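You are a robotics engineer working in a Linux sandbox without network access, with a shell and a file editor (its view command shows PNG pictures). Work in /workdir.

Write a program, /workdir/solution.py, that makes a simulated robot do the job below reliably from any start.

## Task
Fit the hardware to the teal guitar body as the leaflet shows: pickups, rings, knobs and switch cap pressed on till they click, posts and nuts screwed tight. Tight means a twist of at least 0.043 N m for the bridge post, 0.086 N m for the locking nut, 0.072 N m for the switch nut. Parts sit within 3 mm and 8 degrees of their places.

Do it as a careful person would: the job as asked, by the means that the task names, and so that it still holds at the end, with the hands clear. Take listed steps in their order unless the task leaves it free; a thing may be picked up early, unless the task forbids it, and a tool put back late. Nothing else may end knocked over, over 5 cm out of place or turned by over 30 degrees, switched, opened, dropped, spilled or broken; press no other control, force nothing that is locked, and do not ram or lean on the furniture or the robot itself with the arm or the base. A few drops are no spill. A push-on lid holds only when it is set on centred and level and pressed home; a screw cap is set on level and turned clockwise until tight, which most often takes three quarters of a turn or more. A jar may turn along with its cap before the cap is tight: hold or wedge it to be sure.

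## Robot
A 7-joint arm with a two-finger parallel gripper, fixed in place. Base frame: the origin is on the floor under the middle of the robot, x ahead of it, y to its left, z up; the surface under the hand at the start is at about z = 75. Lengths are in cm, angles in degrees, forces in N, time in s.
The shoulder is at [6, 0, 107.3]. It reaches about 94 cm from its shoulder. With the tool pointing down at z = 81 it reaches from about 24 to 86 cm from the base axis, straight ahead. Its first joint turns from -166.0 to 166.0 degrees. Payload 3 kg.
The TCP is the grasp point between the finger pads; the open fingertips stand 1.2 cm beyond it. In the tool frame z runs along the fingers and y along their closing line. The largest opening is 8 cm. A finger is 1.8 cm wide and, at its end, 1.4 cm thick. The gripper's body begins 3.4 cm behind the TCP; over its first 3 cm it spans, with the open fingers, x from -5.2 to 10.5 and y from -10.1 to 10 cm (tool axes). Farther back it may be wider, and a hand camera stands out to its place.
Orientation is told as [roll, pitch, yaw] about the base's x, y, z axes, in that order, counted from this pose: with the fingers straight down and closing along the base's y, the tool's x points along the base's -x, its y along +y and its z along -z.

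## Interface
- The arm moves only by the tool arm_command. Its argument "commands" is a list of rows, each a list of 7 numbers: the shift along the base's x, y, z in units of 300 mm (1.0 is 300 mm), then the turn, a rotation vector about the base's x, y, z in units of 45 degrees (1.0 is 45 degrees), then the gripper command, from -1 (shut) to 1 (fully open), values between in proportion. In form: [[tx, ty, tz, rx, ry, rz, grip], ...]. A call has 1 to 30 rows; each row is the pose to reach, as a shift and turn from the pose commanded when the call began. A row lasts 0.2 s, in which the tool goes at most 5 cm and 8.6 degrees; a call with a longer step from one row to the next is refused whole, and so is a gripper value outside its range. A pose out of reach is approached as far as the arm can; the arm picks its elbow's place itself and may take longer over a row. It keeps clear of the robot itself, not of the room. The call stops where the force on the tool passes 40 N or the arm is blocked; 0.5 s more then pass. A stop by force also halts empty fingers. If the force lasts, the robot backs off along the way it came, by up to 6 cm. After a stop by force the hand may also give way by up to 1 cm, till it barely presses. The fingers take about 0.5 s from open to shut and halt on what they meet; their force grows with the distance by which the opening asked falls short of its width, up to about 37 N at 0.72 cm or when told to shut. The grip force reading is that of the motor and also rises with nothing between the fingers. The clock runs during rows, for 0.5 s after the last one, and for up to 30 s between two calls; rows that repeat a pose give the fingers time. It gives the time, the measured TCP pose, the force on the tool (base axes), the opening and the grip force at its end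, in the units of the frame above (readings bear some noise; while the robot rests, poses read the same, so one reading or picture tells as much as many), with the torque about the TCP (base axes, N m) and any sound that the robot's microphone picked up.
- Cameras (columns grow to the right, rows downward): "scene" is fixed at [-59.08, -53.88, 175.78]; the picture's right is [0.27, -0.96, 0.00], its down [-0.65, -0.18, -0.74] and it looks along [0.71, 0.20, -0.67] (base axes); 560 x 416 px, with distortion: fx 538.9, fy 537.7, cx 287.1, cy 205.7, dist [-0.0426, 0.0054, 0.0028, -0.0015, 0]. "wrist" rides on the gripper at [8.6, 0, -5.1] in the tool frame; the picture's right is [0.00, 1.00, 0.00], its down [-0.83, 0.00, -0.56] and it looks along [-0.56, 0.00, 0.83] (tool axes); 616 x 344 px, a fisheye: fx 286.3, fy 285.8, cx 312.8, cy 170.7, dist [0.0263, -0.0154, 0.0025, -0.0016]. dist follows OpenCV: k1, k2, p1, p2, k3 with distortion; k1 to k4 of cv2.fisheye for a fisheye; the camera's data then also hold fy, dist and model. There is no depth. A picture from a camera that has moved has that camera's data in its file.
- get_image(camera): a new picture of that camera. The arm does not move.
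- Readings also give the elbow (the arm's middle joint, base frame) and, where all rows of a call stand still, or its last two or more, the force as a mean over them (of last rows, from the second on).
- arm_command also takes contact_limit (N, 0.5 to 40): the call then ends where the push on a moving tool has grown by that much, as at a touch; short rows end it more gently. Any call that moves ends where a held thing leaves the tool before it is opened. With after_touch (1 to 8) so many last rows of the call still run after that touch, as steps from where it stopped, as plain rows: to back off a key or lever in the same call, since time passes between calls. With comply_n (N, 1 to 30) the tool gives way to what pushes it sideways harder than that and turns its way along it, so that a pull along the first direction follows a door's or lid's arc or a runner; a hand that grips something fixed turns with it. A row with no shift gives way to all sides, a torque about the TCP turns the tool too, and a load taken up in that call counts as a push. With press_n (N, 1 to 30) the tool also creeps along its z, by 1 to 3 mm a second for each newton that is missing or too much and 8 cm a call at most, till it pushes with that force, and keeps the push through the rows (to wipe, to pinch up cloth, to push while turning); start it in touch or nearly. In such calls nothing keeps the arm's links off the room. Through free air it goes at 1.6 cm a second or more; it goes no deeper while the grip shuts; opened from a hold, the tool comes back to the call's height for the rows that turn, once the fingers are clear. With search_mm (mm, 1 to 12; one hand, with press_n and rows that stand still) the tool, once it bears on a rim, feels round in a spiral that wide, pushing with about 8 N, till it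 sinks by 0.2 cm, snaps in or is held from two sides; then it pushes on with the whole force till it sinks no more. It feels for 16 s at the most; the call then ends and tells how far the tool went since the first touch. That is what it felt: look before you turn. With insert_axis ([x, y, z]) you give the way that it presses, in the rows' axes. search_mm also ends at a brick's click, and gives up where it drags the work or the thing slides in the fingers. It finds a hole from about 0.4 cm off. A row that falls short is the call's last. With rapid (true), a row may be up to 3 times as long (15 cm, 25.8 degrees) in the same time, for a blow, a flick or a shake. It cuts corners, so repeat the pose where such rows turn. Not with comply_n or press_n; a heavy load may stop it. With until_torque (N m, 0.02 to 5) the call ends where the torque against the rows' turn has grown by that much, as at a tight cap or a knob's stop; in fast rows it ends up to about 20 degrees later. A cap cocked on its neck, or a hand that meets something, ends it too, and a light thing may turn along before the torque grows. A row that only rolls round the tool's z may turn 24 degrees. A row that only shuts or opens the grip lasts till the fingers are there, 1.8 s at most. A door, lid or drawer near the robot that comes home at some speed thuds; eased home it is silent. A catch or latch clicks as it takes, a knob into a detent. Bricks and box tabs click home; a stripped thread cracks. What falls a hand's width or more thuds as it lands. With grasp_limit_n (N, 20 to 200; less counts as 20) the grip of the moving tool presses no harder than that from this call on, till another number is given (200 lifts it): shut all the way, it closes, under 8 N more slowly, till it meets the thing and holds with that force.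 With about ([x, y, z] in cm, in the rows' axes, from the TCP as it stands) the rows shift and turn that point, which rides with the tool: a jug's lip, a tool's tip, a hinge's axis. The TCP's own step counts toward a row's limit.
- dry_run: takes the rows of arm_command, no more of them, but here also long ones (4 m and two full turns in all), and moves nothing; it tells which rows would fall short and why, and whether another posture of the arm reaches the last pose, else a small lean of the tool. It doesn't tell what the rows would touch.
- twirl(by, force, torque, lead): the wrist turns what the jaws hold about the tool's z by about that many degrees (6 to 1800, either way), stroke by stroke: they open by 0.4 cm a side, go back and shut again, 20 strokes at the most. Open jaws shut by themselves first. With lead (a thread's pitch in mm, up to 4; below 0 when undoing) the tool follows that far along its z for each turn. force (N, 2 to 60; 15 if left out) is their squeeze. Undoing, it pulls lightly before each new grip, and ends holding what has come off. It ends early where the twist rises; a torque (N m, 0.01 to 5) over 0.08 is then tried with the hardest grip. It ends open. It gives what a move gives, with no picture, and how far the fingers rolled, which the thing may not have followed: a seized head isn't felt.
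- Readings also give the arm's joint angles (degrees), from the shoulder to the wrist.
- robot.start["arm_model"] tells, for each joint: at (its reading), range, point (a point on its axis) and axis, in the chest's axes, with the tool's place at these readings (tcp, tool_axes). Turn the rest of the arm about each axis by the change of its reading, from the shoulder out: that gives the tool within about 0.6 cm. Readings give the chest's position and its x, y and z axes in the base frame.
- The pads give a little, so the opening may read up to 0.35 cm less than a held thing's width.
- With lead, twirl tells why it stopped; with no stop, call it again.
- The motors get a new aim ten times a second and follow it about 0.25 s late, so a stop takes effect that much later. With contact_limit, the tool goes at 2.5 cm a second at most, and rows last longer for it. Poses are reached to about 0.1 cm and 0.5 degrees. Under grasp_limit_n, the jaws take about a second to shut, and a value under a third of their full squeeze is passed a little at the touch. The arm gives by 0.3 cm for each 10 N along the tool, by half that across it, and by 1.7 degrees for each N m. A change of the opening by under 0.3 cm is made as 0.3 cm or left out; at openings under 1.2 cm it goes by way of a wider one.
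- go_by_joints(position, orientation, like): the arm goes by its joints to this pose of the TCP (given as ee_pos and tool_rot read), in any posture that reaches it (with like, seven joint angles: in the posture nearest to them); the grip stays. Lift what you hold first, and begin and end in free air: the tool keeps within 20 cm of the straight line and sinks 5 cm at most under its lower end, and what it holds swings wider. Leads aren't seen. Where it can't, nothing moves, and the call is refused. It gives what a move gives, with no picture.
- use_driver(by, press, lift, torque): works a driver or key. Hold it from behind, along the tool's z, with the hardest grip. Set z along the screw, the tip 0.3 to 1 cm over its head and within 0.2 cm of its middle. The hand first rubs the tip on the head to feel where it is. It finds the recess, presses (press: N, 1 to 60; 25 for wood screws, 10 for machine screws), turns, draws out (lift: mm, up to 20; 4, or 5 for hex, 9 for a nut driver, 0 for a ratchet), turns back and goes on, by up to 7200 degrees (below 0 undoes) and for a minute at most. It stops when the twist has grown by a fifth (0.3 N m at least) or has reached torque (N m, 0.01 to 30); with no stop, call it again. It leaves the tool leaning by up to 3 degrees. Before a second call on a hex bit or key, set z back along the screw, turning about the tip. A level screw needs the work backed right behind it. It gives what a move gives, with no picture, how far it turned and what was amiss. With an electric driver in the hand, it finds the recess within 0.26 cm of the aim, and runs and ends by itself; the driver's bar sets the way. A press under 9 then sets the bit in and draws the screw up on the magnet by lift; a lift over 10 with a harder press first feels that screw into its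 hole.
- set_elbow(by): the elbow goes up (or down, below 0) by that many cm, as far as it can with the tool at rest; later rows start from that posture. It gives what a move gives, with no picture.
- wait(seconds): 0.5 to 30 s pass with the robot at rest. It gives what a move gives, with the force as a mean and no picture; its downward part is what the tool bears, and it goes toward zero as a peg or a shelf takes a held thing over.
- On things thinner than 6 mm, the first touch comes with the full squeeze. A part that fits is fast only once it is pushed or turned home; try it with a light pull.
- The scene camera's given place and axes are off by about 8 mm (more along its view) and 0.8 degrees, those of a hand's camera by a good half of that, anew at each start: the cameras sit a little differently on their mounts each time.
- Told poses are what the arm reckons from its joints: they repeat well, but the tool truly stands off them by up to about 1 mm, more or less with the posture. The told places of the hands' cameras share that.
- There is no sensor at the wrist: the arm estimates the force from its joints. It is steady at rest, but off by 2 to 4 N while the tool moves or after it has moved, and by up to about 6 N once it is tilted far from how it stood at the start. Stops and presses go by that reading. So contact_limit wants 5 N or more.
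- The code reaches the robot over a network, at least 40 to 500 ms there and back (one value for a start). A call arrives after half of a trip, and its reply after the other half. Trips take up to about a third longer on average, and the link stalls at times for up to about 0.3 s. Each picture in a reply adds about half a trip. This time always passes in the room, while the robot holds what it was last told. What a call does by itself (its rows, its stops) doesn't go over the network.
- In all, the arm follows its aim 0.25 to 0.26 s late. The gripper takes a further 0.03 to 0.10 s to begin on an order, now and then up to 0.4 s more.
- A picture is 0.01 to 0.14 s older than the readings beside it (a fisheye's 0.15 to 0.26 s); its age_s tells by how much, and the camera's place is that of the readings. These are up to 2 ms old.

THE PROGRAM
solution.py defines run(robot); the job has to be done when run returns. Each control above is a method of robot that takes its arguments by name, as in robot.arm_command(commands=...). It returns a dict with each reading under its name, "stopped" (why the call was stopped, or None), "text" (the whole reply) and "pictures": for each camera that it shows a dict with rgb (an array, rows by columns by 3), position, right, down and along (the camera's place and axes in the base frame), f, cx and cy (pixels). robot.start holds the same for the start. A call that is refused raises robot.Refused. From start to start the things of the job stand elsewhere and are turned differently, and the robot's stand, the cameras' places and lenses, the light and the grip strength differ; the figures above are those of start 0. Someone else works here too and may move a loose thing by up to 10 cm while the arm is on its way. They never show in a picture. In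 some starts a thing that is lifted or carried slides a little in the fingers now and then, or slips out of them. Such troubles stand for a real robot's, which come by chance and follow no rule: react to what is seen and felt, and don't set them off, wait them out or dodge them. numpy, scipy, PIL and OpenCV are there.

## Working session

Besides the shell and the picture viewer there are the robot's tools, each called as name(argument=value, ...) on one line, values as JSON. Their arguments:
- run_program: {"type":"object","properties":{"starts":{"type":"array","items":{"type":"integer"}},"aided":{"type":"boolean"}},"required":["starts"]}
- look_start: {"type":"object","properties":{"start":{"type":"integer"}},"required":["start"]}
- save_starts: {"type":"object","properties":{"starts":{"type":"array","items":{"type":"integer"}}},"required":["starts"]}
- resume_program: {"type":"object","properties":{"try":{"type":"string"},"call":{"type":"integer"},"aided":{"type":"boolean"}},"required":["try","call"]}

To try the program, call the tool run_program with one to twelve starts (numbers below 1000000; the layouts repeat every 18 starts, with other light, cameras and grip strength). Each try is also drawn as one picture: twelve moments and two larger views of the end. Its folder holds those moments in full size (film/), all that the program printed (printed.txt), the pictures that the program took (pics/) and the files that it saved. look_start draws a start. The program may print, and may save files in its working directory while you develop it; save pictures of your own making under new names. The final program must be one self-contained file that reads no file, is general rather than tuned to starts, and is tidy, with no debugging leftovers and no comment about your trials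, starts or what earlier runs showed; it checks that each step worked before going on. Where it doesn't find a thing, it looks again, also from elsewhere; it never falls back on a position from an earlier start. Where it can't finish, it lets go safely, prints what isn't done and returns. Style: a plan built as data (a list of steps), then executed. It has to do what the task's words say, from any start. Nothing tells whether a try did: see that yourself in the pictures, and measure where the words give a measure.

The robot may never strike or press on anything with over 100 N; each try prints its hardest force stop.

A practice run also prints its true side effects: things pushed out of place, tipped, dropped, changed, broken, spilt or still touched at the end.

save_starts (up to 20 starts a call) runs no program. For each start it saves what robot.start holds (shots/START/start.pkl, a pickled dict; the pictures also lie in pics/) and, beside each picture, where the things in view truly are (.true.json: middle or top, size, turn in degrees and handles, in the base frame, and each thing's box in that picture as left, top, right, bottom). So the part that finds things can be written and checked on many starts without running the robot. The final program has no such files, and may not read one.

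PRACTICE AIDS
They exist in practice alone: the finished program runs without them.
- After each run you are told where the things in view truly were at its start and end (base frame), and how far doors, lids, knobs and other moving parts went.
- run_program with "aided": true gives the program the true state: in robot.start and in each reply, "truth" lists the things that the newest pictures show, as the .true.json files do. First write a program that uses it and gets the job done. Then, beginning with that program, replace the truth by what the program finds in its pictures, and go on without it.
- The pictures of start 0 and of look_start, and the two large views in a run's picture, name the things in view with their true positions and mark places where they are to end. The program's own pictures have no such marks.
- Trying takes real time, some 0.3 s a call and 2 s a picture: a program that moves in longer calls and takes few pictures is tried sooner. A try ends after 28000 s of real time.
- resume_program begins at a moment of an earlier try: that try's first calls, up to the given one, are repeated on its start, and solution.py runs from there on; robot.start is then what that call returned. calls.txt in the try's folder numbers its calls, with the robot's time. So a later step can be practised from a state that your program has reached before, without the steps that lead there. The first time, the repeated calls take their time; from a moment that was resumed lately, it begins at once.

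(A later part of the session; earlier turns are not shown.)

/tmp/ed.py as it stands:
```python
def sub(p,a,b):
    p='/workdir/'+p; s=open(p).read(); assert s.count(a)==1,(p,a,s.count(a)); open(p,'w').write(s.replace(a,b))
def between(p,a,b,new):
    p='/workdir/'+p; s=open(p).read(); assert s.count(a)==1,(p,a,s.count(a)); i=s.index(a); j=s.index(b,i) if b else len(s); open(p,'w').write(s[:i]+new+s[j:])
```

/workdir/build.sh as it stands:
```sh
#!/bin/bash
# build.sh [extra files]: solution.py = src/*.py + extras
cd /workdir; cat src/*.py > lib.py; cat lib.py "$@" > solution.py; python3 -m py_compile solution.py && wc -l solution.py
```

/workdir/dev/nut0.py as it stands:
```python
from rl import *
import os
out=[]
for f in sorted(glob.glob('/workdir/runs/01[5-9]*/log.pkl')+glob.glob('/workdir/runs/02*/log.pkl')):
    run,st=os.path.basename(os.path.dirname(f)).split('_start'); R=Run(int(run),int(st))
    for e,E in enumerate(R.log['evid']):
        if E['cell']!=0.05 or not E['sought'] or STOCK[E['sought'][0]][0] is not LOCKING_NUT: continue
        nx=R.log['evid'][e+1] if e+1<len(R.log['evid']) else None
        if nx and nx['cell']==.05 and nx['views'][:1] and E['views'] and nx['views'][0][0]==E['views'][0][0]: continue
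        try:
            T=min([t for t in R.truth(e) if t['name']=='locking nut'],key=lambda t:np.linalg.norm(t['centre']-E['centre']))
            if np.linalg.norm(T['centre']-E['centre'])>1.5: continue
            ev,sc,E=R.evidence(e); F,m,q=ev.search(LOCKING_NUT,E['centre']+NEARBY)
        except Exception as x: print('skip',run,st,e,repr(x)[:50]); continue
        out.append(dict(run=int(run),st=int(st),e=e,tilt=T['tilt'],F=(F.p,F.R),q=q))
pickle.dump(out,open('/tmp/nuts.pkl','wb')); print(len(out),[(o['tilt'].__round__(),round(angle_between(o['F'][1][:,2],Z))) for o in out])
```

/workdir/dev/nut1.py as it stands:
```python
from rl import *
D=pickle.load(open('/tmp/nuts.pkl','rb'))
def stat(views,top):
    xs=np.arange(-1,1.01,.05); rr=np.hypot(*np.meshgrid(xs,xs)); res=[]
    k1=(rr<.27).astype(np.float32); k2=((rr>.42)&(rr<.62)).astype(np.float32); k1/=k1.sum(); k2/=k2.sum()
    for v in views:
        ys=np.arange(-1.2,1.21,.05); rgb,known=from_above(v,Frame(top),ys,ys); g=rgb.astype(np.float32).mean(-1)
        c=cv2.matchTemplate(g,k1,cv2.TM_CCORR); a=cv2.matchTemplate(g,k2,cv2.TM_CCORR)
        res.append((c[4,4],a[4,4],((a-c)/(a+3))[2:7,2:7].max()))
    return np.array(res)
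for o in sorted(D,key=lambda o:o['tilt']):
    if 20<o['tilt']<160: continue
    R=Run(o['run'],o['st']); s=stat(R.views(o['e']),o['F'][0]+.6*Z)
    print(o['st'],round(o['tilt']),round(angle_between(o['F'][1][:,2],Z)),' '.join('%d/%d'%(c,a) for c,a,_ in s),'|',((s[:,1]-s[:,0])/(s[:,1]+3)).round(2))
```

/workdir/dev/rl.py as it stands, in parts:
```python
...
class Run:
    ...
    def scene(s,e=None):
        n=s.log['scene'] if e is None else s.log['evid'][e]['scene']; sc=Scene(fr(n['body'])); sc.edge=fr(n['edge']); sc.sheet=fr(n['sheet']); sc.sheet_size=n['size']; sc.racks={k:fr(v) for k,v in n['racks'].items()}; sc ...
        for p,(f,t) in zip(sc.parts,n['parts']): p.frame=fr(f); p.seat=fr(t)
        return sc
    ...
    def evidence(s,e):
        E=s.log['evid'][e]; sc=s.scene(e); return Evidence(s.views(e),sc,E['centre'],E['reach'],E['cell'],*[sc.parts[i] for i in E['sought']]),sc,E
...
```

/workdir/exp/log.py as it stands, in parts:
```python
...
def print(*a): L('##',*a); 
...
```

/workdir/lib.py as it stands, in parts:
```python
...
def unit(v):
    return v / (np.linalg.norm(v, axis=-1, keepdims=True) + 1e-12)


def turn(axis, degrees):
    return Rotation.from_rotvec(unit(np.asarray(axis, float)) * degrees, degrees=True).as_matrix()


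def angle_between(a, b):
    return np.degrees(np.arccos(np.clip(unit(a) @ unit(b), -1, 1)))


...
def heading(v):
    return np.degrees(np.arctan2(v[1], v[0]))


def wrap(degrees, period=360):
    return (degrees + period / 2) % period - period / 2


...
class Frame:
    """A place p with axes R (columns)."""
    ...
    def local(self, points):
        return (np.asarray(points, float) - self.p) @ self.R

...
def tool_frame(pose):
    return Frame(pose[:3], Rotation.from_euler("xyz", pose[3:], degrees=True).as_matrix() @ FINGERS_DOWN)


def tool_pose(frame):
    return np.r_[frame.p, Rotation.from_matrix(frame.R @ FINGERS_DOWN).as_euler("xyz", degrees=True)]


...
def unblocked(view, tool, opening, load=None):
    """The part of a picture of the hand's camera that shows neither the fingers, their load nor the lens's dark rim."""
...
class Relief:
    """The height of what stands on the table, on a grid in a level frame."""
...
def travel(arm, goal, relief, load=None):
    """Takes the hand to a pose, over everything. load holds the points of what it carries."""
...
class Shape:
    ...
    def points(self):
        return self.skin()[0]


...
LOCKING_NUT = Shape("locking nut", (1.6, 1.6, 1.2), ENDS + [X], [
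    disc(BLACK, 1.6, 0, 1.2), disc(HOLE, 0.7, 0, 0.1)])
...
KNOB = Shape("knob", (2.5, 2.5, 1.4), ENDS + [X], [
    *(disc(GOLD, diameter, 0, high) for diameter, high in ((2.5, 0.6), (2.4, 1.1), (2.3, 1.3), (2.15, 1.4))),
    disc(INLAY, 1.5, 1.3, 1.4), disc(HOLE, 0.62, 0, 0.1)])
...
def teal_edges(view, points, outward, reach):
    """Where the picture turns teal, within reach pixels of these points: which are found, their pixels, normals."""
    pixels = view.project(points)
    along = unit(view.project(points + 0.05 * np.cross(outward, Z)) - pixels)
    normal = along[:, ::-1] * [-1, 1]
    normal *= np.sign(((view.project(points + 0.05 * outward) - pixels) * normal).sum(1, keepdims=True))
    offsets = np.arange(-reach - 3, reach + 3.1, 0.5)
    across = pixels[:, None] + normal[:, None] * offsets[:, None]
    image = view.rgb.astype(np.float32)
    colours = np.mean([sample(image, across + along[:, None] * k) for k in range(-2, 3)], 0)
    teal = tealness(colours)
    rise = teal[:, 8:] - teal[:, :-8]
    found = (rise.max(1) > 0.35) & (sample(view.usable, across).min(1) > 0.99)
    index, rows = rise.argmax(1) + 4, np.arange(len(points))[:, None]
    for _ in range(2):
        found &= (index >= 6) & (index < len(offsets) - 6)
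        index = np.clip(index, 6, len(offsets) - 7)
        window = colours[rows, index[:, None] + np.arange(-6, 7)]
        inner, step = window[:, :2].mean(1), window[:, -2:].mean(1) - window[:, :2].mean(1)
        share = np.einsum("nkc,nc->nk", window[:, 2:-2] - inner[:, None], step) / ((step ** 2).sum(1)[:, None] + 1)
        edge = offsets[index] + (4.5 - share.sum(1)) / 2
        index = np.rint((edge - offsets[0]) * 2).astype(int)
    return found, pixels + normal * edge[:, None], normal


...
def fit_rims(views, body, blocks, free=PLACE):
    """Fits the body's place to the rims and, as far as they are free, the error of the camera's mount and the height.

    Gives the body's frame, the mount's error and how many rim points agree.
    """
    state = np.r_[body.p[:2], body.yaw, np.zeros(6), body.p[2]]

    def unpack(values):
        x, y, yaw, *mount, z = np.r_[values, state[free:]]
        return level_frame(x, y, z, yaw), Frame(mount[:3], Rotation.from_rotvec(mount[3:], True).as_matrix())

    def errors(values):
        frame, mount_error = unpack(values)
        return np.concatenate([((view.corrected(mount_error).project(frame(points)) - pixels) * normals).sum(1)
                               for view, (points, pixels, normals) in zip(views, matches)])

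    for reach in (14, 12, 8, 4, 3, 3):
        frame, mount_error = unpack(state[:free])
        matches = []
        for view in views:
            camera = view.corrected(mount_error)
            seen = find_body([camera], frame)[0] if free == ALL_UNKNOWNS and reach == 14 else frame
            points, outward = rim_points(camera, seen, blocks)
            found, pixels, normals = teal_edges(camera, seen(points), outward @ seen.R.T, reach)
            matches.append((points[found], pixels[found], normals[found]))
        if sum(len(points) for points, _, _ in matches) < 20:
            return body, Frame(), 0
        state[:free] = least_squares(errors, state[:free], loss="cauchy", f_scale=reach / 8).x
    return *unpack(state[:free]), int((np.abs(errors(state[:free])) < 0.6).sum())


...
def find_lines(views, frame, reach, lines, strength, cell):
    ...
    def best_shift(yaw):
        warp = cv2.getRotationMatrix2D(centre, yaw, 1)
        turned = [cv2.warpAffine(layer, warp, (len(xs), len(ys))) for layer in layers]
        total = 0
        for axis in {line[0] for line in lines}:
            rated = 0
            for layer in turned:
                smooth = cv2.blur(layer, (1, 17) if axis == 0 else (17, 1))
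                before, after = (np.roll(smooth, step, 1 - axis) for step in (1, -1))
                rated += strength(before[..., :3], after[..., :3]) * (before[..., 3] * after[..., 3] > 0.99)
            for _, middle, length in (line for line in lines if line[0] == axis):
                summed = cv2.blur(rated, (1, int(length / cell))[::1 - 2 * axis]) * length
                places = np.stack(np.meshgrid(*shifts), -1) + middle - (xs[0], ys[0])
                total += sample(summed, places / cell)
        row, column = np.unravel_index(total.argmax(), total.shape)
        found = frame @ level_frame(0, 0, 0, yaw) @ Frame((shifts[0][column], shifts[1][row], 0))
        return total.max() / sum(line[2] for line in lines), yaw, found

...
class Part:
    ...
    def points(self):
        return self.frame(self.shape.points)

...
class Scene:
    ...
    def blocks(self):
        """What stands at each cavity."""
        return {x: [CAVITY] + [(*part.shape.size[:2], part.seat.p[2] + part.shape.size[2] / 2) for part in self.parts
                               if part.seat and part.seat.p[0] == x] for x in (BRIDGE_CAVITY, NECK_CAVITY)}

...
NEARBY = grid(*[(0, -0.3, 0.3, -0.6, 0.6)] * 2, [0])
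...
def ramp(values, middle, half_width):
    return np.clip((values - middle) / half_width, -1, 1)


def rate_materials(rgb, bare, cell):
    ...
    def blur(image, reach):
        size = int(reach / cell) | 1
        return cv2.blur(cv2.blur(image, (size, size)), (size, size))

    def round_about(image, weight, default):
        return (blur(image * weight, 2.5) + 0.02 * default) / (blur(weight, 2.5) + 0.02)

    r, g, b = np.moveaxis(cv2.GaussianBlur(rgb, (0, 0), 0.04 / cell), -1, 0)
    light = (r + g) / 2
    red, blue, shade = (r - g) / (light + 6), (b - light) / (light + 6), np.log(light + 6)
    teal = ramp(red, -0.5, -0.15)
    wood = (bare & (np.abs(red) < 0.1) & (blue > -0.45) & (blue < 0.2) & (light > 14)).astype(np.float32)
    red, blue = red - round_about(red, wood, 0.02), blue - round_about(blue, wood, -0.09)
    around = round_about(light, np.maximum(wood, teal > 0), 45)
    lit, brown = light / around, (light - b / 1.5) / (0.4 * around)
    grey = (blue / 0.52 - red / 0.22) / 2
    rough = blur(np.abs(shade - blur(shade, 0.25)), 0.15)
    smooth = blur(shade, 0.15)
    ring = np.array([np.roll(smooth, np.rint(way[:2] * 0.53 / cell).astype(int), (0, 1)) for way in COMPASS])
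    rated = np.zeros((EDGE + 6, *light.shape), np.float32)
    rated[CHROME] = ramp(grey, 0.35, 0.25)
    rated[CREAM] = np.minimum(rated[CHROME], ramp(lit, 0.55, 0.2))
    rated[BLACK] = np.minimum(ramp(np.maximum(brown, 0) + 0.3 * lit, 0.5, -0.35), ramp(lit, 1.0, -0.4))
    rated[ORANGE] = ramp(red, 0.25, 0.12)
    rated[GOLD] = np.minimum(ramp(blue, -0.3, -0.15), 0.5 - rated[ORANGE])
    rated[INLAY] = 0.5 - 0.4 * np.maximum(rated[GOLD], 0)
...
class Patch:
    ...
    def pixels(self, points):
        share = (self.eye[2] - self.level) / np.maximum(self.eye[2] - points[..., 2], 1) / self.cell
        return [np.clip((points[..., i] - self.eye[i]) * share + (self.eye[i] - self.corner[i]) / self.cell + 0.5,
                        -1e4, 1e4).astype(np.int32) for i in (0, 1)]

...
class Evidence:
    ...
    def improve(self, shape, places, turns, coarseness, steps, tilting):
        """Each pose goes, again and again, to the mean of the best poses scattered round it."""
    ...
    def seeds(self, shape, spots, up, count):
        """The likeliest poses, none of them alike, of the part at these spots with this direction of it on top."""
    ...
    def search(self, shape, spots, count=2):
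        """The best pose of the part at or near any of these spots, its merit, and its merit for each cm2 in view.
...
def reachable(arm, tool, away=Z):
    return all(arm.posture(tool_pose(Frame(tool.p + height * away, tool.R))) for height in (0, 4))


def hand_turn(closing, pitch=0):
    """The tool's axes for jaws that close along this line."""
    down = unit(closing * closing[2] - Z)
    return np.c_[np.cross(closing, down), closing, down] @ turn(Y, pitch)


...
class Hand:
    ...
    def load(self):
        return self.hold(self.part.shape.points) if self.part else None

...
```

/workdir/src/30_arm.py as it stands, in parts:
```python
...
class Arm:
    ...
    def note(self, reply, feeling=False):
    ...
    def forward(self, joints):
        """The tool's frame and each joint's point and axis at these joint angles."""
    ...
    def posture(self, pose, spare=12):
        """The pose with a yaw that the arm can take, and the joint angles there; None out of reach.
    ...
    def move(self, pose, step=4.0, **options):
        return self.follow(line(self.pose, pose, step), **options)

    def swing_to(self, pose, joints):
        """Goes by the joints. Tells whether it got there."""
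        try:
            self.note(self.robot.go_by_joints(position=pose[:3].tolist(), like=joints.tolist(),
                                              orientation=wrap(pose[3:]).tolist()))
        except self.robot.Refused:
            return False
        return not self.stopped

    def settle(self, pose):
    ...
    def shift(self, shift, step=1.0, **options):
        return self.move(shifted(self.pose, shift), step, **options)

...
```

```bash
cd /workdir/dev && sed -i "s#01\[5-9\]#019#" nut0.py && OMP_NUM_THREADS=1 timeout 550 python3 nut0.py | tail -5 | cut -c1-1200; OMP_NUM_THREADS=1 python3 nut1.py | cut -c1-130
```

```text
41 [(0, 0), (0, 0), (0, 0), (0, 0), (0, 0), (0, 0), (0, 0), (0, 0), (180, 180), (90, 90), (0, 0), (0, 0), (0, 0), (0, 0), (0, 0), (0, 0), (0, 0), (0, 0), (0, 0), (90, 90), (90, 90), (180, 0), (180, 0), (180, 180), (90, 90), (0, 0), (180, 0), (90, 0), (90, 90), (90, 90), (90, 90), (0, 0), (0, 0), (0, 0), (0, 0), (0, 0), (0, 0), (0, 0), (0, 0), (0, 0), (0, 0)]
5 0 0 2/2 5/5 1/1 | [0.   0.07 0.08]
36 0 0 2/2 4/5 1/1 | [-0.01  0.17 -0.05]
36 0 0 2/2 4/5 2/2 | [ 0.01  0.09 -0.02]
37 0 0 12/12 8/7 4/4 | [-0.01 -0.1  -0.04]
37 0 0 2/2 6/6 3/2 | [ 0.02  0.03 -0.14]
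39 0 0 9/10 6/7 3/3 | [ 0.05  0.04 -0.06]
39 0 0 10/11 4/4 2/2 | [ 0.05 -0.01 -0.1 ]
40 0 0 11/9 6/6 3/3 | [-0.17  0.02  0.02]
40 0 0 13/13 4/4 2/2 | [0.02 0.03 0.02]
41 0 0 3/4 11/10 2/3 | [ 0.1  -0.04  0.07]
41 0 0 4/4 10/10 2/2 | [ 0.03 -0.01 -0.02]
41 0 0 6/6 8/8 3/3 | [0.04 0.03 0.04]
42 0 0 4/6 8/7 2/2 | [ 0.22 -0.06  0.03]
42 0 0 12/15 4/4 2/2 | [ 0.17 -0.03 -0.  ]
43 0 0 5/7 5/6 3/3 | [ 0.21  0.1  -0.04]
43 0 0 4/3 9/9 5/4 | [-0.13 -0.   -0.09]
44 0 0 2/3 2/3 1/1 | [0.08 0.15 0.01]
44 0 0 2/2 1/2 1/1 | [-0.06  0.06 -0.06]
45 0 0 6/6 3/2 2/1 | [ 0.05 -0.05 -0.03]
45 0 0 2/2 1/1 1/1 | [ 0.01 -0.04  0.02]
45 0 0 2/2 4/4 1/1 | [ 0.06  0.06 -0.02]
45 0 0 2/2 3/4 1/1 | [0.07 0.12 0.07]
46 0 0 2/3 2/3 1/1 | [0.21 0.1  0.04]
46 0 0 4/5 3/3 2/2 | [ 0.01  0.06 -0.  ]
46 0 0 1/1 3/3 2/2 1/2 3/3 3/3 | [-0.06  0.05 -0.01  0.07 -0.01 -0.02]
47 0 0 9/10 4/4 2/2 | [0.02 0.1  0.02]
47 0 0 3/4 2/2 2/2 | [ 0.08 -0.01  0.07]
47 0 0 10/11 3/3 2/2 | [ 0.04  0.06 -0.06]
40 180 180 0/2 0/4 0/1 0/4 0/2 0/7 | [0.43 0.55 0.18 0.55 0.37 0.67]
44 180 0 0/2 0/2 0/1 | [0.27 0.31 0.2 ]
44 180 0 0/2 0/2 0/1 | [0.31 0.28 0.21]
44 180 180 0/2 0/2 0/1 0/5 0/1 0/4 | [0.33 0.24 0.25 0.6  0.21 0.51]
45 180 0 16/22 0/4 0/1 0/1 8/9 0/2 | [0.21 0.5  0.2  0.21 0.1  0.32]
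```

```bash
cd /workdir/dev && cat > nut2.py <<'E'
from rl import *
import lib,inspect
D=pickle.load(open('/tmp/nuts.pkl','rb')); src=inspect.getsource(lib.rate_materials)
variants={'old':'blur(shade, 0.15)','a':'np.log(blur(light, 0.15) + 1)','b':'np.log(blur(light, 0.15) + 0.5)','c':'np.log(blur(light, 0.25) + 0.5)'}
res={k:[] for k in variants}
D=[o for o in sorted(D,key=lambda o:o['tilt']) if not 20<o['tilt']<160]
for o in D:
    R=Run(o['run'],o['st'])
    for k,t in variants.items():
        exec(src.replace('smooth = blur(shade, 0.15)','smooth = '+t),lib.__dict__)
        ev,sc,E=R.evidence(o['e']); p=o['F'][0][None]
        m=[ev.improve(LOCKING_NUT,p,T[None],1,np.geomspace(.12,.02,10),False)[2][0] for T in (np.eye(3),turn(Y,180))]
        res[k].append((m[1]-m[0])/len(E['views']))
n=sum(o['tilt']<20 for o in D)
for k,v in res.items(): print(k,'upright',np.sort(v[:n])[[0,n//2,-3,-2,-1]],'flipped',np.array(v[n:]))
E
OMP_NUM_THREADS=1 python3 nut2.py
```

```text
old upright [-0.62 -0.47 -0.29 -0.26 -0.06] flipped [ 0.25 -0.05 -0.14  0.07 -0.02]
a upright [-0.65 -0.42 -0.14 -0.11 -0.07] flipped [0.43 0.36 0.27 0.39 0.19]
b upright [-0.62 -0.37 -0.12 -0.05 -0.03] flipped [0.47 0.41 0.34 0.41 0.22]
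c upright [-0.65 -0.41 -0.19 -0.17 -0.09] flipped [0.47 0.29 0.21 0.39 0.18]
```

```bash
cd /workdir && sed -n 750,768p runs/022_start36/calls.txt | tr '\n' ';'; grep -c REFUSED runs/022_start*/log.txt | tr '\n' ' '; grep -B1 -A1 REFUSED runs/022_start3[789]/log.txt runs/022_start4*/log.txt | cut -c1-140 | head -30; cd /tmp; cat > e2.py <<'E'
from ed import *
sub('src/65_fit.py','smooth = blur(shade, 0.15)','smooth = np.log(blur(light, 0.15) + 1)')
E
python3 e2.py; cd /workdir; ./build.sh; cd dev; cat > nut3.py <<'E'
from rl import *
import lib,inspect
src=inspect.getsource(lib.rate_materials)
for t in ('ramp(red, -0.5, -0.15)','ramp((r - g) / (light + 3), -0.6, -0.2)','ramp((r - g) / (light + 1.5), -0.7, -0.25)'):
    exec(src.replace('teal = ramp(red, -0.5, -0.15)','teal = '+t),lib.__dict__); out=[]
    for st,e in ((45,9),(45,12),(45,19),(46,25),(44,11),(36,None)):
        if e is None: continue
        R=Run(22,st); ev,sc,E=R.evidence(e); F,m,q=ev.search(LOCKING_NUT,E['centre']+NEARBY); out.append('%d q%.2f'%(angle_between(F.up,Z),q))
        if e==9: out.append(str([round(ev.improve(LOCKING_NUT,*ev.seeds(LOCKING_NUT,E['centre']+NEARBY,u,4),1,np.geomspace(.2,.02,14),False)[2][0],1) for u in (Z,X)]))
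    print(t,out)
E
OMP_NUM_THREADS=1 python3 nut3.py
```

```text
750 2107.8 s arm_command;751 2109.0 s arm_command;752 2110.1 s arm_command;753 2111.2 s arm_command;754 2112.6 s arm_command;755 2114.3 s arm_command;756 2116.1 s arm_command;757 2117.1 s arm_command;758 2118.4 s arm_command;759 2120.7 s arm_command;760 2124.1 s arm_command;761 2126.2 s arm_command;762 2129.5 s arm_command;763 2131.5 s arm_command;764 2134.8 s arm_command;765 2136.8 s arm_command;766 2140.2 s arm_command;767 2142.9 s arm_command;768 2146.2 s arm_command;runs/022_start36/log.txt:84 runs/022_start37/log.txt:0 runs/022_start38/log.txt:1 runs/022_start39/log.txt:0 runs/022_start40/log.txt:0 runs/022_start41/log.txt:0 runs/022_start42/log.txt:0 runs/022_start43/log.txt:0 runs/022_start44/log.txt:0 runs/022_start45/log.txt:1 runs/022_start46/log.txt:0 runs/022_start47/log.txt:0 runs/022_start38/log.txt:     0 REFUSED go_by_joints it found no way there; nothing moved
runs/022_start38/log.txt-    22   calibration 5 views 413 z 79.20 yaw 134.56
--
runs/022_start45/log.txt-  3027   set down at [-35.2   4.7  -1.4] r45 pitch -28 tilt 10
runs/022_start45/log.txt:  3029 REFUSED go_by_joints it found no way there; nothing moved
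runs/022_start45/log.txt-  3044    touch True tips -2.47 foot -2.97
2028 solution.py
ramp(red, -0.5, -0.15) ['0 q0.96', '[np.float64(16.2), np.float64(15.9)]', '89 q0.90', '0 q0.95', '0 q0.79', '179 q0.88']
ramp((r - g) / (light + 3), -0.6, -0.2) ['0 q0.89', '[np.float64(14.7), np.float64(15.0)]', '89 q0.84', '0 q0.87', '0 q0.72', '179 q0.88']
ramp((r - g) / (light + 1.5), -0.7, -0.25) ['0 q0.80', '[np.float64(13.3), np.float64(14.2)]', '89 q0.80', '0 q0.81', '0 q0.70', '179 q0.88']
```

```bash
cd /tmp; cat > e3.py <<'E'
from ed import *
sub('src/65_fit.py','teal = ramp(red, -0.5, -0.15)','teal = ramp((r - g) / (light + 1.5), -0.7, -0.25)')
E
python3 e3.py; cd /workdir; cat > exp/probe.py <<'E'
def run(robot):
    arm=Arm(robot); arm.opening=0
    def st(): print(arm.pose.round(1),arm.joints.round(),arm.reply['elbow'],arm.stopped)
    st()
    def test(p):
        f=arm.posture(p,2); print('goal',p.round(),f and f[1].round()); 
        try: arm.note(robot.go_by_joints(position=f[0][:3].tolist(),like=f[1].tolist(),orientation=wrap(f[0][3:]).tolist())); st(); return True
        except robot.Refused as e: print(e)
    for i in range(4):
        if test(np.r_[20,-42,90,0,0,-60.]): break
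        arm.shift(unit((arm.pose[:3]-arm.shoulder)*[1,1,0])*4+2*Z,1.5); st()
E
./build.sh exp/probe.py
```

```text
2039 solution.py
```

resume_program(try="022_start36", call=759, aided=true)

```text
start 36: the program ran to its end; ended at 2124 s after 1 calls; force stops 1, the hardest at 40 N; side effects: axe knob is still touched; picture: runs/023_start36/film.png
truly, at the start (base frame, cm): teal guitar body middle [39.0, -21.2, 78.2], turned -135.0 degrees; tailpiece middle [16.7, -59.1, 76.7], turned -172.0 degrees; bridge middle [19.5, -52.0, 76.8], turned -129.0 degrees; switch plate middle [60.5, 11.0, 77.2], turned -135.0 degrees; bridge post middle [15.0, -43.2, 77.1], turned 142.0 degrees; bridge post middle [25.5, -48.1, 77.1], turned 58.0 degrees; locking nut middle [2.2, -40.3, 76.7], turned 19.0 degrees; locking nut middle [6.5, -36.8, 76.7], turned -35.0 degrees; chrome pickup middle [68.8, -13.5, 77.1], turned -169.0 degrees; black pickup middle [75.0, -6.8, 77.2], turned -121.0 degrees; pickup ring middle [56.2, -0.3, 76.5], turned -16.0 degrees; pickup ring middle [70.2, 8.0, 76.3], turned -56.0 degrees; switch nut middle [66.1, 14.0, 75.4], turned 113.0 degrees; switch cap middle [68.5, -4.4, 76.7], turned -46.0 degrees; control knob middle [19.1, -41.0, 76.8], turned -28.0 degrees; control knob middle [3.5, -45.9, 76.8], turned -157.0 degrees
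truly, at the end (base frame, cm): teal guitar body middle [40.9, -20.6, 78.2], turned -134.0 degrees; tailpiece middle [34.1, -27.5, 80.1], turned -134.0 degrees; bridge middle [37.5, -24.2, 80.9], turned -134.0 degrees; switch plate middle [56.6, -16.6, 79.3], turned 170.0 degrees; bridge post middle [40.1, -26.7, 80.3], turned -178.0 degrees; bridge post middle [34.8, -21.6, 80.3], turned 91.0 degrees; locking nut middle [37.0, -30.5, 81.3], turned 51.0 degrees; locking nut middle [31.2, -24.7, 81.3], turned -6.0 degrees; chrome pickup middle [47.7, -13.7, 79.3], turned -134.0 degrees; black pickup middle [40.8, -20.7, 79.3], turned -134.0 degrees; pickup ring middle [47.7, -13.7, 79.6], turned -134.0 degrees; pickup ring middle [40.8, -20.7, 79.6], turned -135.0 degrees; switch nut middle [56.6, -16.6, 79.7], turned 25.0 degrees; control knob middle [25.6, -21.5, 80.1], turned 0.0 degrees; control knob middle [29.6, -18.2, 80.1], turned -119.0 degrees; control knob middle [19.9, -41.8, 89.0], turned 28.0 degrees
[ 14.1 -29.9  78.2   0.5 -28.  -45.2] [  22.   52.  -71.  169.  133.   59. -119.] [33.59, 2.5, 124.6] None
goal [ 20. -42.  90.   0.   0. -60.] [ 20.  17. -88. 147.  29.  36. -32.]
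[ 20.  -42.   90.    0.   -0.2 -60. ] [ 20.  16. -88. 147.  28.  36. -32.] [17.18, -4.7, 137.61] None
```

resume_program(try="022_start36", call=760, aided=true)

```text
start 36: the program ran to its end; ended at 2130 s after 8 calls; force stops 0; side effects: axe knob is still touched; picture: runs/024_start36/film.png
truly, at the start (base frame, cm): teal guitar body middle [39.0, -21.2, 78.2], turned -135.0 degrees; tailpiece middle [16.7, -59.1, 76.7], turned -172.0 degrees; bridge middle [19.5, -52.0, 76.8], turned -129.0 degrees; switch plate middle [60.5, 11.0, 77.2], turned -135.0 degrees; bridge post middle [15.0, -43.2, 77.1], turned 142.0 degrees; bridge post middle [25.5, -48.1, 77.1], turned 58.0 degrees; locking nut middle [2.2, -40.3, 76.7], turned 19.0 degrees; locking nut middle [6.5, -36.8, 76.7], turned -35.0 degrees; chrome pickup middle [68.8, -13.5, 77.1], turned -169.0 degrees; black pickup middle [75.0, -6.8, 77.2], turned -121.0 degrees; pickup ring middle [56.2, -0.3, 76.5], turned -16.0 degrees; pickup ring middle [70.2, 8.0, 76.3], turned -56.0 degrees; switch nut middle [66.1, 14.0, 75.4], turned 113.0 degrees; switch cap middle [68.5, -4.4, 76.7], turned -46.0 degrees; control knob middle [19.1, -41.0, 76.8], turned -28.0 degrees; control knob middle [3.5, -45.9, 76.8], turned -157.0 degrees
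truly, at the end (base frame, cm): teal guitar body middle [38.9, -20.9, 78.2], turned -136.0 degrees; tailpiece middle [31.9, -27.6, 80.1], turned -136.0 degrees; bridge middle [35.4, -24.4, 80.9], turned -136.0 degrees; switch plate middle [54.8, -17.3, 79.3], turned 169.0 degrees; bridge post middle [38.0, -27.0, 80.3], turned -179.0 degrees; bridge post middle [32.8, -21.7, 80.3], turned 89.0 degrees; locking nut middle [34.8, -30.6, 81.3], turned 50.0 degrees; locking nut middle [29.1, -24.7, 81.3], turned -8.0 degrees; chrome pickup middle [45.9, -14.2, 79.3], turned -135.0 degrees; black pickup middle [38.8, -21.0, 79.3], turned -136.0 degrees; pickup ring middle [45.9, -14.2, 79.6], turned -135.0 degrees; pickup ring middle [38.8, -21.0, 79.6], turned -137.0 degrees; switch nut middle [54.7, -17.3, 79.7], turned 24.0 degrees; switch cap middle [54.7, -17.3, 81.5], turned -98.0 degrees; control knob middle [23.6, -21.3, 80.1], turned -1.0 degrees; control knob middle [27.7, -18.1, 80.1], turned -121.0 degrees
[ 14.  -29.9  90.2   0.6 -27.6 -45.3] [ -14.  -28.  -58.  162.  129.  -14. -160.] [-6.51, -4.1, 137.2] None
goal [ 20. -42.  90.   0.   0. -60.] [ 20.  17. -88. 147.  29.  36. -32.]
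it found no way there; nothing moved
[ 15.1 -33.8  92.2   0.6 -27.7 -45.3] [  -3.  -30.  -67.  153.  133.  -19. -166.] [-7.11, -7.01, 136.39] None
goal [ 20. -42.  90.   0.   0. -60.] [ 20.  17. -88. 147.  29.  36. -32.]
it found no way there; nothing moved
[ 16.2 -37.6  94.2   0.6 -27.6 -45.3] [   8.  -32.  -75.  145.  131.  -25. -165.] [-8.0, -9.98, 135.09] None
goal [ 20. -42.  90.   0.   0. -60.] [ 20.  17. -88. 147.  29.  36. -32.]
it found no way there; nothing moved
[ 17.2 -41.5  96.2   0.6 -27.6 -45.2] [  17.  -36.  -82.  136.  130.  -31. -166.] [-8.5, -12.99, 133.52] None
goal [ 20. -42.  90.   0.   0. -60.] [ 20.  17. -88. 147.  29.  36. -32.]
it found no way there; nothing moved
[ 18.2 -45.4  98.2   0.6 -27.6 -45.3] [  26.  -33.  -91.  125.  142.  -33. -179.] [-5.79, -14.91, 133.8] None
```

```bash
cd /workdir; cat > exp/probe.py <<'E'
def run(robot):
    arm=Arm(robot); arm.opening=0
    def st(): print('   ',arm.pose.round(1),arm.joints.round(),arm.reply['elbow'],arm.stopped)
    def test(p):
        f=arm.posture(p,2); print('goal',p.round(),f and f[1].round()); 
        try: arm.note(robot.go_by_joints(position=f[0][:3].tolist(),like=f[1].tolist(),orientation=wrap(f[0][3:]).tolist())); st(); return True
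        except robot.Refused as e: print('refused')
    away=unit((arm.pose[:3]-arm.shoulder)*[1,1,0]); b=heading(away)
    p=np.r_[(arm.shoulder+48*away)[:2],100,0,0,b]
    if test(p): return
    arm.move(np.r_[p[:5],arm.pose[5]]); st()
    if test(p): return
    arm.move(p); st()
    if test(p): return
    arm.shift(15*Z,4); st()
    for d in (0,60,-60,120):
        if test(p+[0,0,0,0,0,d]): return
E
./build.sh exp/probe.py
```

```text
2045 solution.py
```

resume_program(try="022_start36", call=760, aided=true)

```text
start 36: the program ran to its end; ended at 2129 s after 10 calls; force stops 0; side effects: axe knob is still touched; picture: runs/025_start36/film.png
truly, at the start (base frame, cm): teal guitar body middle [39.0, -21.2, 78.2], turned -135.0 degrees; tailpiece middle [16.7, -59.1, 76.7], turned -172.0 degrees; bridge middle [19.5, -52.0, 76.8], turned -129.0 degrees; switch plate middle [60.5, 11.0, 77.2], turned -135.0 degrees; bridge post middle [15.0, -43.2, 77.1], turned 142.0 degrees; bridge post middle [25.5, -48.1, 77.1], turned 58.0 degrees; locking nut middle [2.2, -40.3, 76.7], turned 19.0 degrees; locking nut middle [6.5, -36.8, 76.7], turned -35.0 degrees; chrome pickup middle [68.8, -13.5, 77.1], turned -169.0 degrees; black pickup middle [75.0, -6.8, 77.2], turned -121.0 degrees; pickup ring middle [56.2, -0.3, 76.5], turned -16.0 degrees; pickup ring middle [70.2, 8.0, 76.3], turned -56.0 degrees; switch nut middle [66.1, 14.0, 75.4], turned 113.0 degrees; switch cap middle [68.5, -4.4, 76.7], turned -46.0 degrees; control knob middle [19.1, -41.0, 76.8], turned -28.0 degrees; control knob middle [3.5, -45.9, 76.8], turned -157.0 degrees
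truly, at the end (base frame, cm): teal guitar body middle [38.9, -20.9, 78.2], turned -136.0 degrees; tailpiece middle [31.9, -27.6, 80.1], turned -136.0 degrees; bridge middle [35.4, -24.4, 80.9], turned -136.0 degrees; switch plate middle [54.8, -17.3, 79.3], turned 169.0 degrees; bridge post middle [38.0, -27.0, 80.3], turned -179.0 degrees; bridge post middle [32.8, -21.7, 80.3], turned 89.0 degrees; locking nut middle [34.8, -30.6, 81.3], turned 50.0 degrees; locking nut middle [29.1, -24.7, 81.3], turned -8.0 degrees; chrome pickup middle [45.9, -14.2, 79.3], turned -135.0 degrees; black pickup middle [38.8, -21.0, 79.3], turned -136.0 degrees; pickup ring middle [45.9, -14.2, 79.6], turned -135.0 degrees; pickup ring middle [38.8, -21.0, 79.6], turned -137.0 degrees; switch nut middle [54.7, -17.3, 79.7], turned 24.0 degrees; switch cap middle [54.7, -17.3, 81.5], turned -98.0 degrees; control knob middle [23.6, -21.3, 80.1], turned -1.0 degrees; control knob middle [27.7, -18.1, 80.1], turned -121.0 degrees
goal [ 18. -46. 100.   0.   0. -75.] [  37.   16. -113.  137.   19.   51.  -14.]
refused
    [ 16.1 -37.7  94.8   0.  -14.8 -45.4] [  27.  -16.  -99.  132.  164.  -33. -196.] [0.88, -11.7, 137.41] None
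goal [ 18. -46. 100.   0.   0. -75.] [  37.   16. -113.  137.   19.   51.  -14.]
refused
    [ 16.2 -37.9  94.9  -0.5 -15.  -46.1] [  27.  -15.  -99.  132.  164.  -33. -195.] [1.3, -11.51, 137.5] None
goal [ 18. -46. 100.   0.   0. -75.] [  37.   16. -113.  137.   19.   51.  -14.]
refused
    [ 16.2 -37.9  95.1  -0.5 -15.  -46.2] [  26.  -15.  -98.  132.  164.  -33. -195.] [1.21, -11.5, 137.49] None
goal [ 18. -46. 100.   0.   0. -75.] [  37.   16. -113.  137.   19.   51.  -14.]
refused
goal [ 18. -46. 100.   0.   0. -15.] [  37.   16. -113.  137.   19.   51.  -74.]
refused
goal [  18.  -46.  100.    0.    0. -135.] [  37.   16. -113.  137.   19.   51.   46.]
refused
goal [ 18. -46. 100.   0.   0.  45.] [  37.   16. -113.  137.   19.   51. -134.]
refused
```

```bash
cd /tmp; cat > e4.py <<'E'
from ed import *
sub('src/30_arm.py','''    def swing_to(self, pose, joints):
        """Goes by the joints. Tells whether it got there."""
        try:
            self.note(self.robot.go_by_joints(position=pose[:3].tolist(), like=joints.tolist(),
                                              orientation=wrap(pose[3:]).tolist()))
        except self.robot.Refused:
            return False
        return not self.stopped
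''','''    def swing_to(self, pose, joints, halvings=3):
        """Goes by the joints; a way that is refused, in halves. Tells whether it got there."""
        try:
            self.note(self.robot.go_by_joints(position=pose[:3].tolist(), like=joints.tolist(),
                                              orientation=wrap(pose[3:]).tolist()))
        except self.robot.Refused:
            halfway = (self.joints + joints) / 2
            return halvings > 0 and (self.swing_to(tool_pose(self.forward(halfway)[0]), halfway, halvings - 1) and
                                     self.swing_to(pose, joints, halvings - 1))
        return not self.stopped
''')
E
python3 e4.py; cd /workdir; cat > exp/probe.py <<'E'
def run(robot):
    arm=Arm(robot); arm.opening=0
    old=arm.note
    def note(*a): old(*a); print('   ',arm.pose.round(1),arm.joints.round(),arm.stopped)
    arm.note=note
    rel=Relief(Frame((30,-30,75)),75); rel.heights[:]=80
    goal=np.r_[20,-42,85,0,52,-150.]
    for y in range(-180,180,30):
        goal[5]=y
        if reachable(arm,tool_frame(goal)): break
    print(goal,travel(arm,goal,rel))
E
./build.sh exp/probe.py
```

```text
2041 solution.py
```

resume_program(try="022_start36", call=760, aided=true)

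```text
start 36: the program ran to its end; ended at 2132 s after 5 calls; force stops 0; side effects: axe knob is still touched; picture: runs/026_start36/film.png
truly, at the start (base frame, cm): teal guitar body middle [39.0, -21.2, 78.2], turned -135.0 degrees; tailpiece middle [16.7, -59.1, 76.7], turned -172.0 degrees; bridge middle [19.5, -52.0, 76.8], turned -129.0 degrees; switch plate middle [60.5, 11.0, 77.2], turned -135.0 degrees; bridge post middle [15.0, -43.2, 77.1], turned 142.0 degrees; bridge post middle [25.5, -48.1, 77.1], turned 58.0 degrees; locking nut middle [2.2, -40.3, 76.7], turned 19.0 degrees; locking nut middle [6.5, -36.8, 76.7], turned -35.0 degrees; chrome pickup middle [68.8, -13.5, 77.1], turned -169.0 degrees; black pickup middle [75.0, -6.8, 77.2], turned -121.0 degrees; pickup ring middle [56.2, -0.3, 76.5], turned -16.0 degrees; pickup ring middle [70.2, 8.0, 76.3], turned -56.0 degrees; switch nut middle [66.1, 14.0, 75.4], turned 113.0 degrees; switch cap middle [68.5, -4.4, 76.7], turned -46.0 degrees; control knob middle [19.1, -41.0, 76.8], turned -28.0 degrees; control knob middle [3.5, -45.9, 76.8], turned -157.0 degrees
truly, at the end (base frame, cm): teal guitar body middle [38.9, -20.9, 78.2], turned -136.0 degrees; tailpiece middle [31.9, -27.6, 80.1], turned -136.0 degrees; bridge middle [35.4, -24.4, 80.9], turned -136.0 degrees; switch plate middle [54.8, -17.3, 79.3], turned 169.0 degrees; bridge post middle [38.0, -27.0, 80.3], turned -179.0 degrees; bridge post middle [32.8, -21.7, 80.3], turned 89.0 degrees; locking nut middle [34.8, -30.6, 81.3], turned 50.0 degrees; locking nut middle [29.1, -24.7, 81.3], turned -8.0 degrees; chrome pickup middle [45.9, -14.2, 79.3], turned -135.0 degrees; black pickup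 middle [38.8, -21.0, 79.3], turned -136.0 degrees; pickup ring middle [45.9, -14.2, 79.6], turned -135.0 degrees; pickup ring middle [38.8, -21.0, 79.6], turned -137.0 degrees; switch nut middle [54.7, -17.3, 79.7], turned 24.0 degrees; switch cap middle [54.7, -17.3, 81.5], turned -98.0 degrees; control knob middle [23.6, -21.3, 80.1], turned -1.0 degrees; control knob middle [27.7, -18.1, 80.1], turned -121.0 degrees
    [ 15.1 -38.3  90.8  25.  -32.2 -88.2] [ -23.  -15.  -52.  158.  117.    8. -111.] None
    [  17.1  -43.4   90.6   45.8  -11.4 -117.4] [-25.  -3. -54. 152. 107.  28. -67.] None
    [  20.   -42.    85.     0.2   51.8 -179.7] [-37.  21. -49. 143.  85.  68.  26.] None
[  20.  -42.   85.    0.   52. -180.] [  20.  -42.   85.    0.   52. -180.]
```

```bash
cd /tmp; cat > e5.py <<'E'
from ed import *
B='src/50_body.py'
sub(B,'rise.max(1) > 0.35','rise.max(1) > 0.2')
sub(B,'''    Gives the body's frame, the mount's error and how many rim points agree.
''','''    Gives the body's frame, the mount's error and how many rim points agree; none, unless some at the rims' ends do.
    Parts that stand in the cavities have some play, so their rims agree less closely.
''')
sub(B,'''        matches = []
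        for view in views:''','''        matches, at_ends = [], []
        for view in views:''')
sub(B,'''            matches.append((points[found], pixels[found], normals[found]))
        if sum(len(points) for points, _, _ in matches) < 20:''','''            matches.append((points[found], pixels[found], normals[found]))
            at_ends.extend(outward[found, 1] != 0)
        if len(at_ends) < 20:''')
sub(B,'''    return *unpack(state[:free]), int((np.abs(errors(state[:free])) < 0.6).sum())''','''    agreeing = np.abs(errors(state[:free])) < (2.0 if any(len(boxes) > 1 for boxes in blocks.values()) else 0.6)
    return *unpack(state[:free]), agreeing.sum() * (agreeing[at_ends].sum() > 4)''')
E
python3 e5.py; cd /workdir; cp lib.py dev/lib_old.py; ./build.sh; cd dev; cat > t8.py <<'E'
from rl import *
import lib_old
for st in (36,37,39,40,41,42,43,44,45,46,47):
    R=Run(22,st); out=[]; EV=R.log['evid']
    for e,E in enumerate(EV):
        nx=EV[e+1]['views'][0][0] if e+1<len(EV) and EV[e+1]['views'] else len(R.log['shots'])
        if E['cell']!=.05 or not E['views']: continue
        sc=R.scene(e); i=E['views'][-1][0]+1
        if i>=nx: continue
        s=R.log['shots'][i]
        if abs(s['pose'][2]-sc.body.p[2]-9)>.6 or np.abs(s['pose'][3:5]).max()>1.5: continue
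        v=R.view(i); sh=sc.parts[E['sought'][0]].shape
        v.usable=unblocked(v,tool_frame(s['pose']),s['width'],Frame((0,0,1.1),hand_turn(Y).T@turn(Z,90))(sh.points)) 
        b,_,n=fit_rims([v],sc.body,sc.blocks()); b0,_,n0=lib_old.fit_rims([v],sc.body,sc.blocks())
        far=[fit_rims([v],sc.body@Frame(d),sc.blocks()) for d in ((0,1.3,0),(1.3,0,0),(0,-2,0))]
        bad=[int(f[2]) for f in far if np.linalg.norm(f[0].p-b.p)>.2 and f[2]>35]
        out.append('%d>%d'%(n0,n)+('!%.2f'%d if (d:=np.linalg.norm(b((-12,10,0))-b0((-12,10,0))))>.06 else '')+(str(bad) if bad else ''))
    print(st,*out[4:])
E
OMP_NUM_THREADS=1 python3 t8.py
```

```text
2033 solution.py
36 88>88 87>87 85>85 62>86 39>68 40>73!0.07 44>69!0.22 38>81!0.12 40>87!0.14 43>85!0.12 41>84!0.27 50>83!0.17
37 82>82 84>84 85>85 59>82 36>67!0.09 37>61!0.09 45>79 34>77 42>76!0.07 33>86!0.12 35>84!0.07 28>86!0.19
39 88>88 84>84 86>86 53>83 35>71 20>61!0.15 35>59!0.08 33>59 28>78!0.13 35>78!0.19 43>79!0.18 39>65 46>81!0.17 37>79!0.15
40 88>88 88>88 85>85 64>84 43>66 42>67!0.16 40>79 43>86!0.12 47>74 40>78 42>82!0.08 36>78 40>77
41 87>87 88>88 88>88 88>88 79>87 45>69 42>70!0.09 41>74 45>87!0.12 43>84!0.21 40>83!0.23 38>83 35>80!0.22
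42 87>88 72>74 83>85 60>86 27>67!0.12 35>72!0.21[59] 30>64 33>64!0.21 37>63 37>75!0.06 30>79!0.36 27>74!0.15 25>72!0.26 30>74!0.23 32>68!0.30 34>70 37>69 29>70 28>76!0.47 21>72!0.58 25>75!0.23 32>80!0.26 30>81!0.11 37>78!0.22 33>76 25>81!0.17 31>80!0.24 33>73 30>81!0.21 29>74 28>81!0.07
43 87>87 88>88 87>87 72>86 44>71 39>64!0.10 46>82!0.20 35>86!0.36 43>87!0.11 32>80 28>85!0.17 31>82!0.07
44 85>85 85>85 86>86 84>84 82>82 56>84 32>62 36>64 33>58!0.14 36>81!0.18 35>72!0.21 33>83!0.23 32>82!0.24 34>83!0.18 33>84!0.21 38>83!0.15 28>78 30>83!0.19 30>78!0.09
45 86>86 85>87 86>88 86>88 87>88 86>88 67>87 59>86 34>66!0.06 45>68 25>85!0.25 33>87!0.16 28>86!0.17 25>84!0.24 33>83!0.16 27>84!0.44 33>86!0.20 29>84!0.19 37>85!0.11 29>85!0.06 32>86!0.26
46 87>88 86>87 87>88 67>88 47>73 55>73 48>80 53>76 54>84!0.22 47>82!0.15 48>79 55>75
47 39>39 64>64 50>50 71>85 46>66!0.07 24>63!0.13 34>69!0.11 27>66!0.11 24>61!0.08 34>68 26>58!0.09 26>64!0.13
```

```bash
cd /workdir/dev; cat > t9.py <<'E'
from rl import *
import lib,lib_old,inspect,re
src=inspect.getsource(lib.fit_rims); cases=[]
for st in (36,37,39,40,41,42,43,44,45,46):
    R=Run(22,st); EV=R.log['evid']; txt=open(R.d+'/log.txt').read().split('\n'); place=None
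    for l in txt:
        if m:=re.search(r'FIT (.*) \((.*)\) call',l): name,place=m[1],eval(m[2])
        if (m:=re.search(r'#(\d+) contact_limit=22 \[(.*?)\].*snap',l)) and name in('knob','switch cap'):
            n=int(m[1]); t=float(l.split()[0]); P=np.array(m[2].split(),float)
            nx=[e for e,E in enumerate(EV) if E['t']>t]; sc=R.scene(nx[0] if nx else None)
            i=[i for i,s in enumerate(R.log['shots']) if s['n']<n][-1]; s=R.log['shots'][i]
            if np.abs(P[:2]-place).max()>.5: continue
            v=R.view(i); v.usable=unblocked(v,tool_frame(s['pose']),s['width'],Frame((0,0,1.1),hand_turn(Y).T)(KNOB.points)); cases.append((v,sc,place,sc.body(P),name))
for k,a,b in (('old',0,0),('c.375','',''),('c1','f_scale=reach / 8','f_scale=max(reach / 8, 1)'),('c2','f_scale=reach / 8','f_scale=2'),('c4','f_scale=reach / 8','f_scale=4')):
    if k!='old': exec(src.replace(a,b),lib.__dict__)
    f=lib_old.fit_rims if k=='old' else lib.fit_rims
    E=np.array([f([v],sc.body@Frame((.1,.1,0)),sc.blocks())[0].local(P)[:2]-place for v,sc,place,P,_ in cases]); kn=np.array([c[4]=='knob' for c in cases])
    print(k,len(E),'knob mean',E[kn].mean(0),'sd',E[kn].std(0),'max',np.linalg.norm(E[kn],axis=1).max().round(2),'cap',E[~kn].mean(0),E[~kn].std(0))
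E
OMP_NUM_THREADS=1 python3 t9.py
```

```text
old 38 knob mean [-0.07 -0.09] sd [0.05 0.1 ] max 0.36 cap [-0.02 -0.05] [0.11 0.08]
c.375 38 knob mean [-0.03  0.02] sd [0.06 0.12] max 0.29 cap [-0.08 -0.07] [0.11 0.06]
c1 38 knob mean [-0.01  0.03] sd [0.06 0.11] max 0.25 cap [-0.07 -0.07] [0.11 0.07]
c2 38 knob mean [-0.01  0.03] sd [0.05 0.11] max 0.23 cap [-0.06 -0.07] [0.1  0.06]
c4 38 knob mean [-0.01  0.03] sd [0.05 0.1 ] max 0.23 cap [-0.06 -0.07] [0.09 0.06]
```

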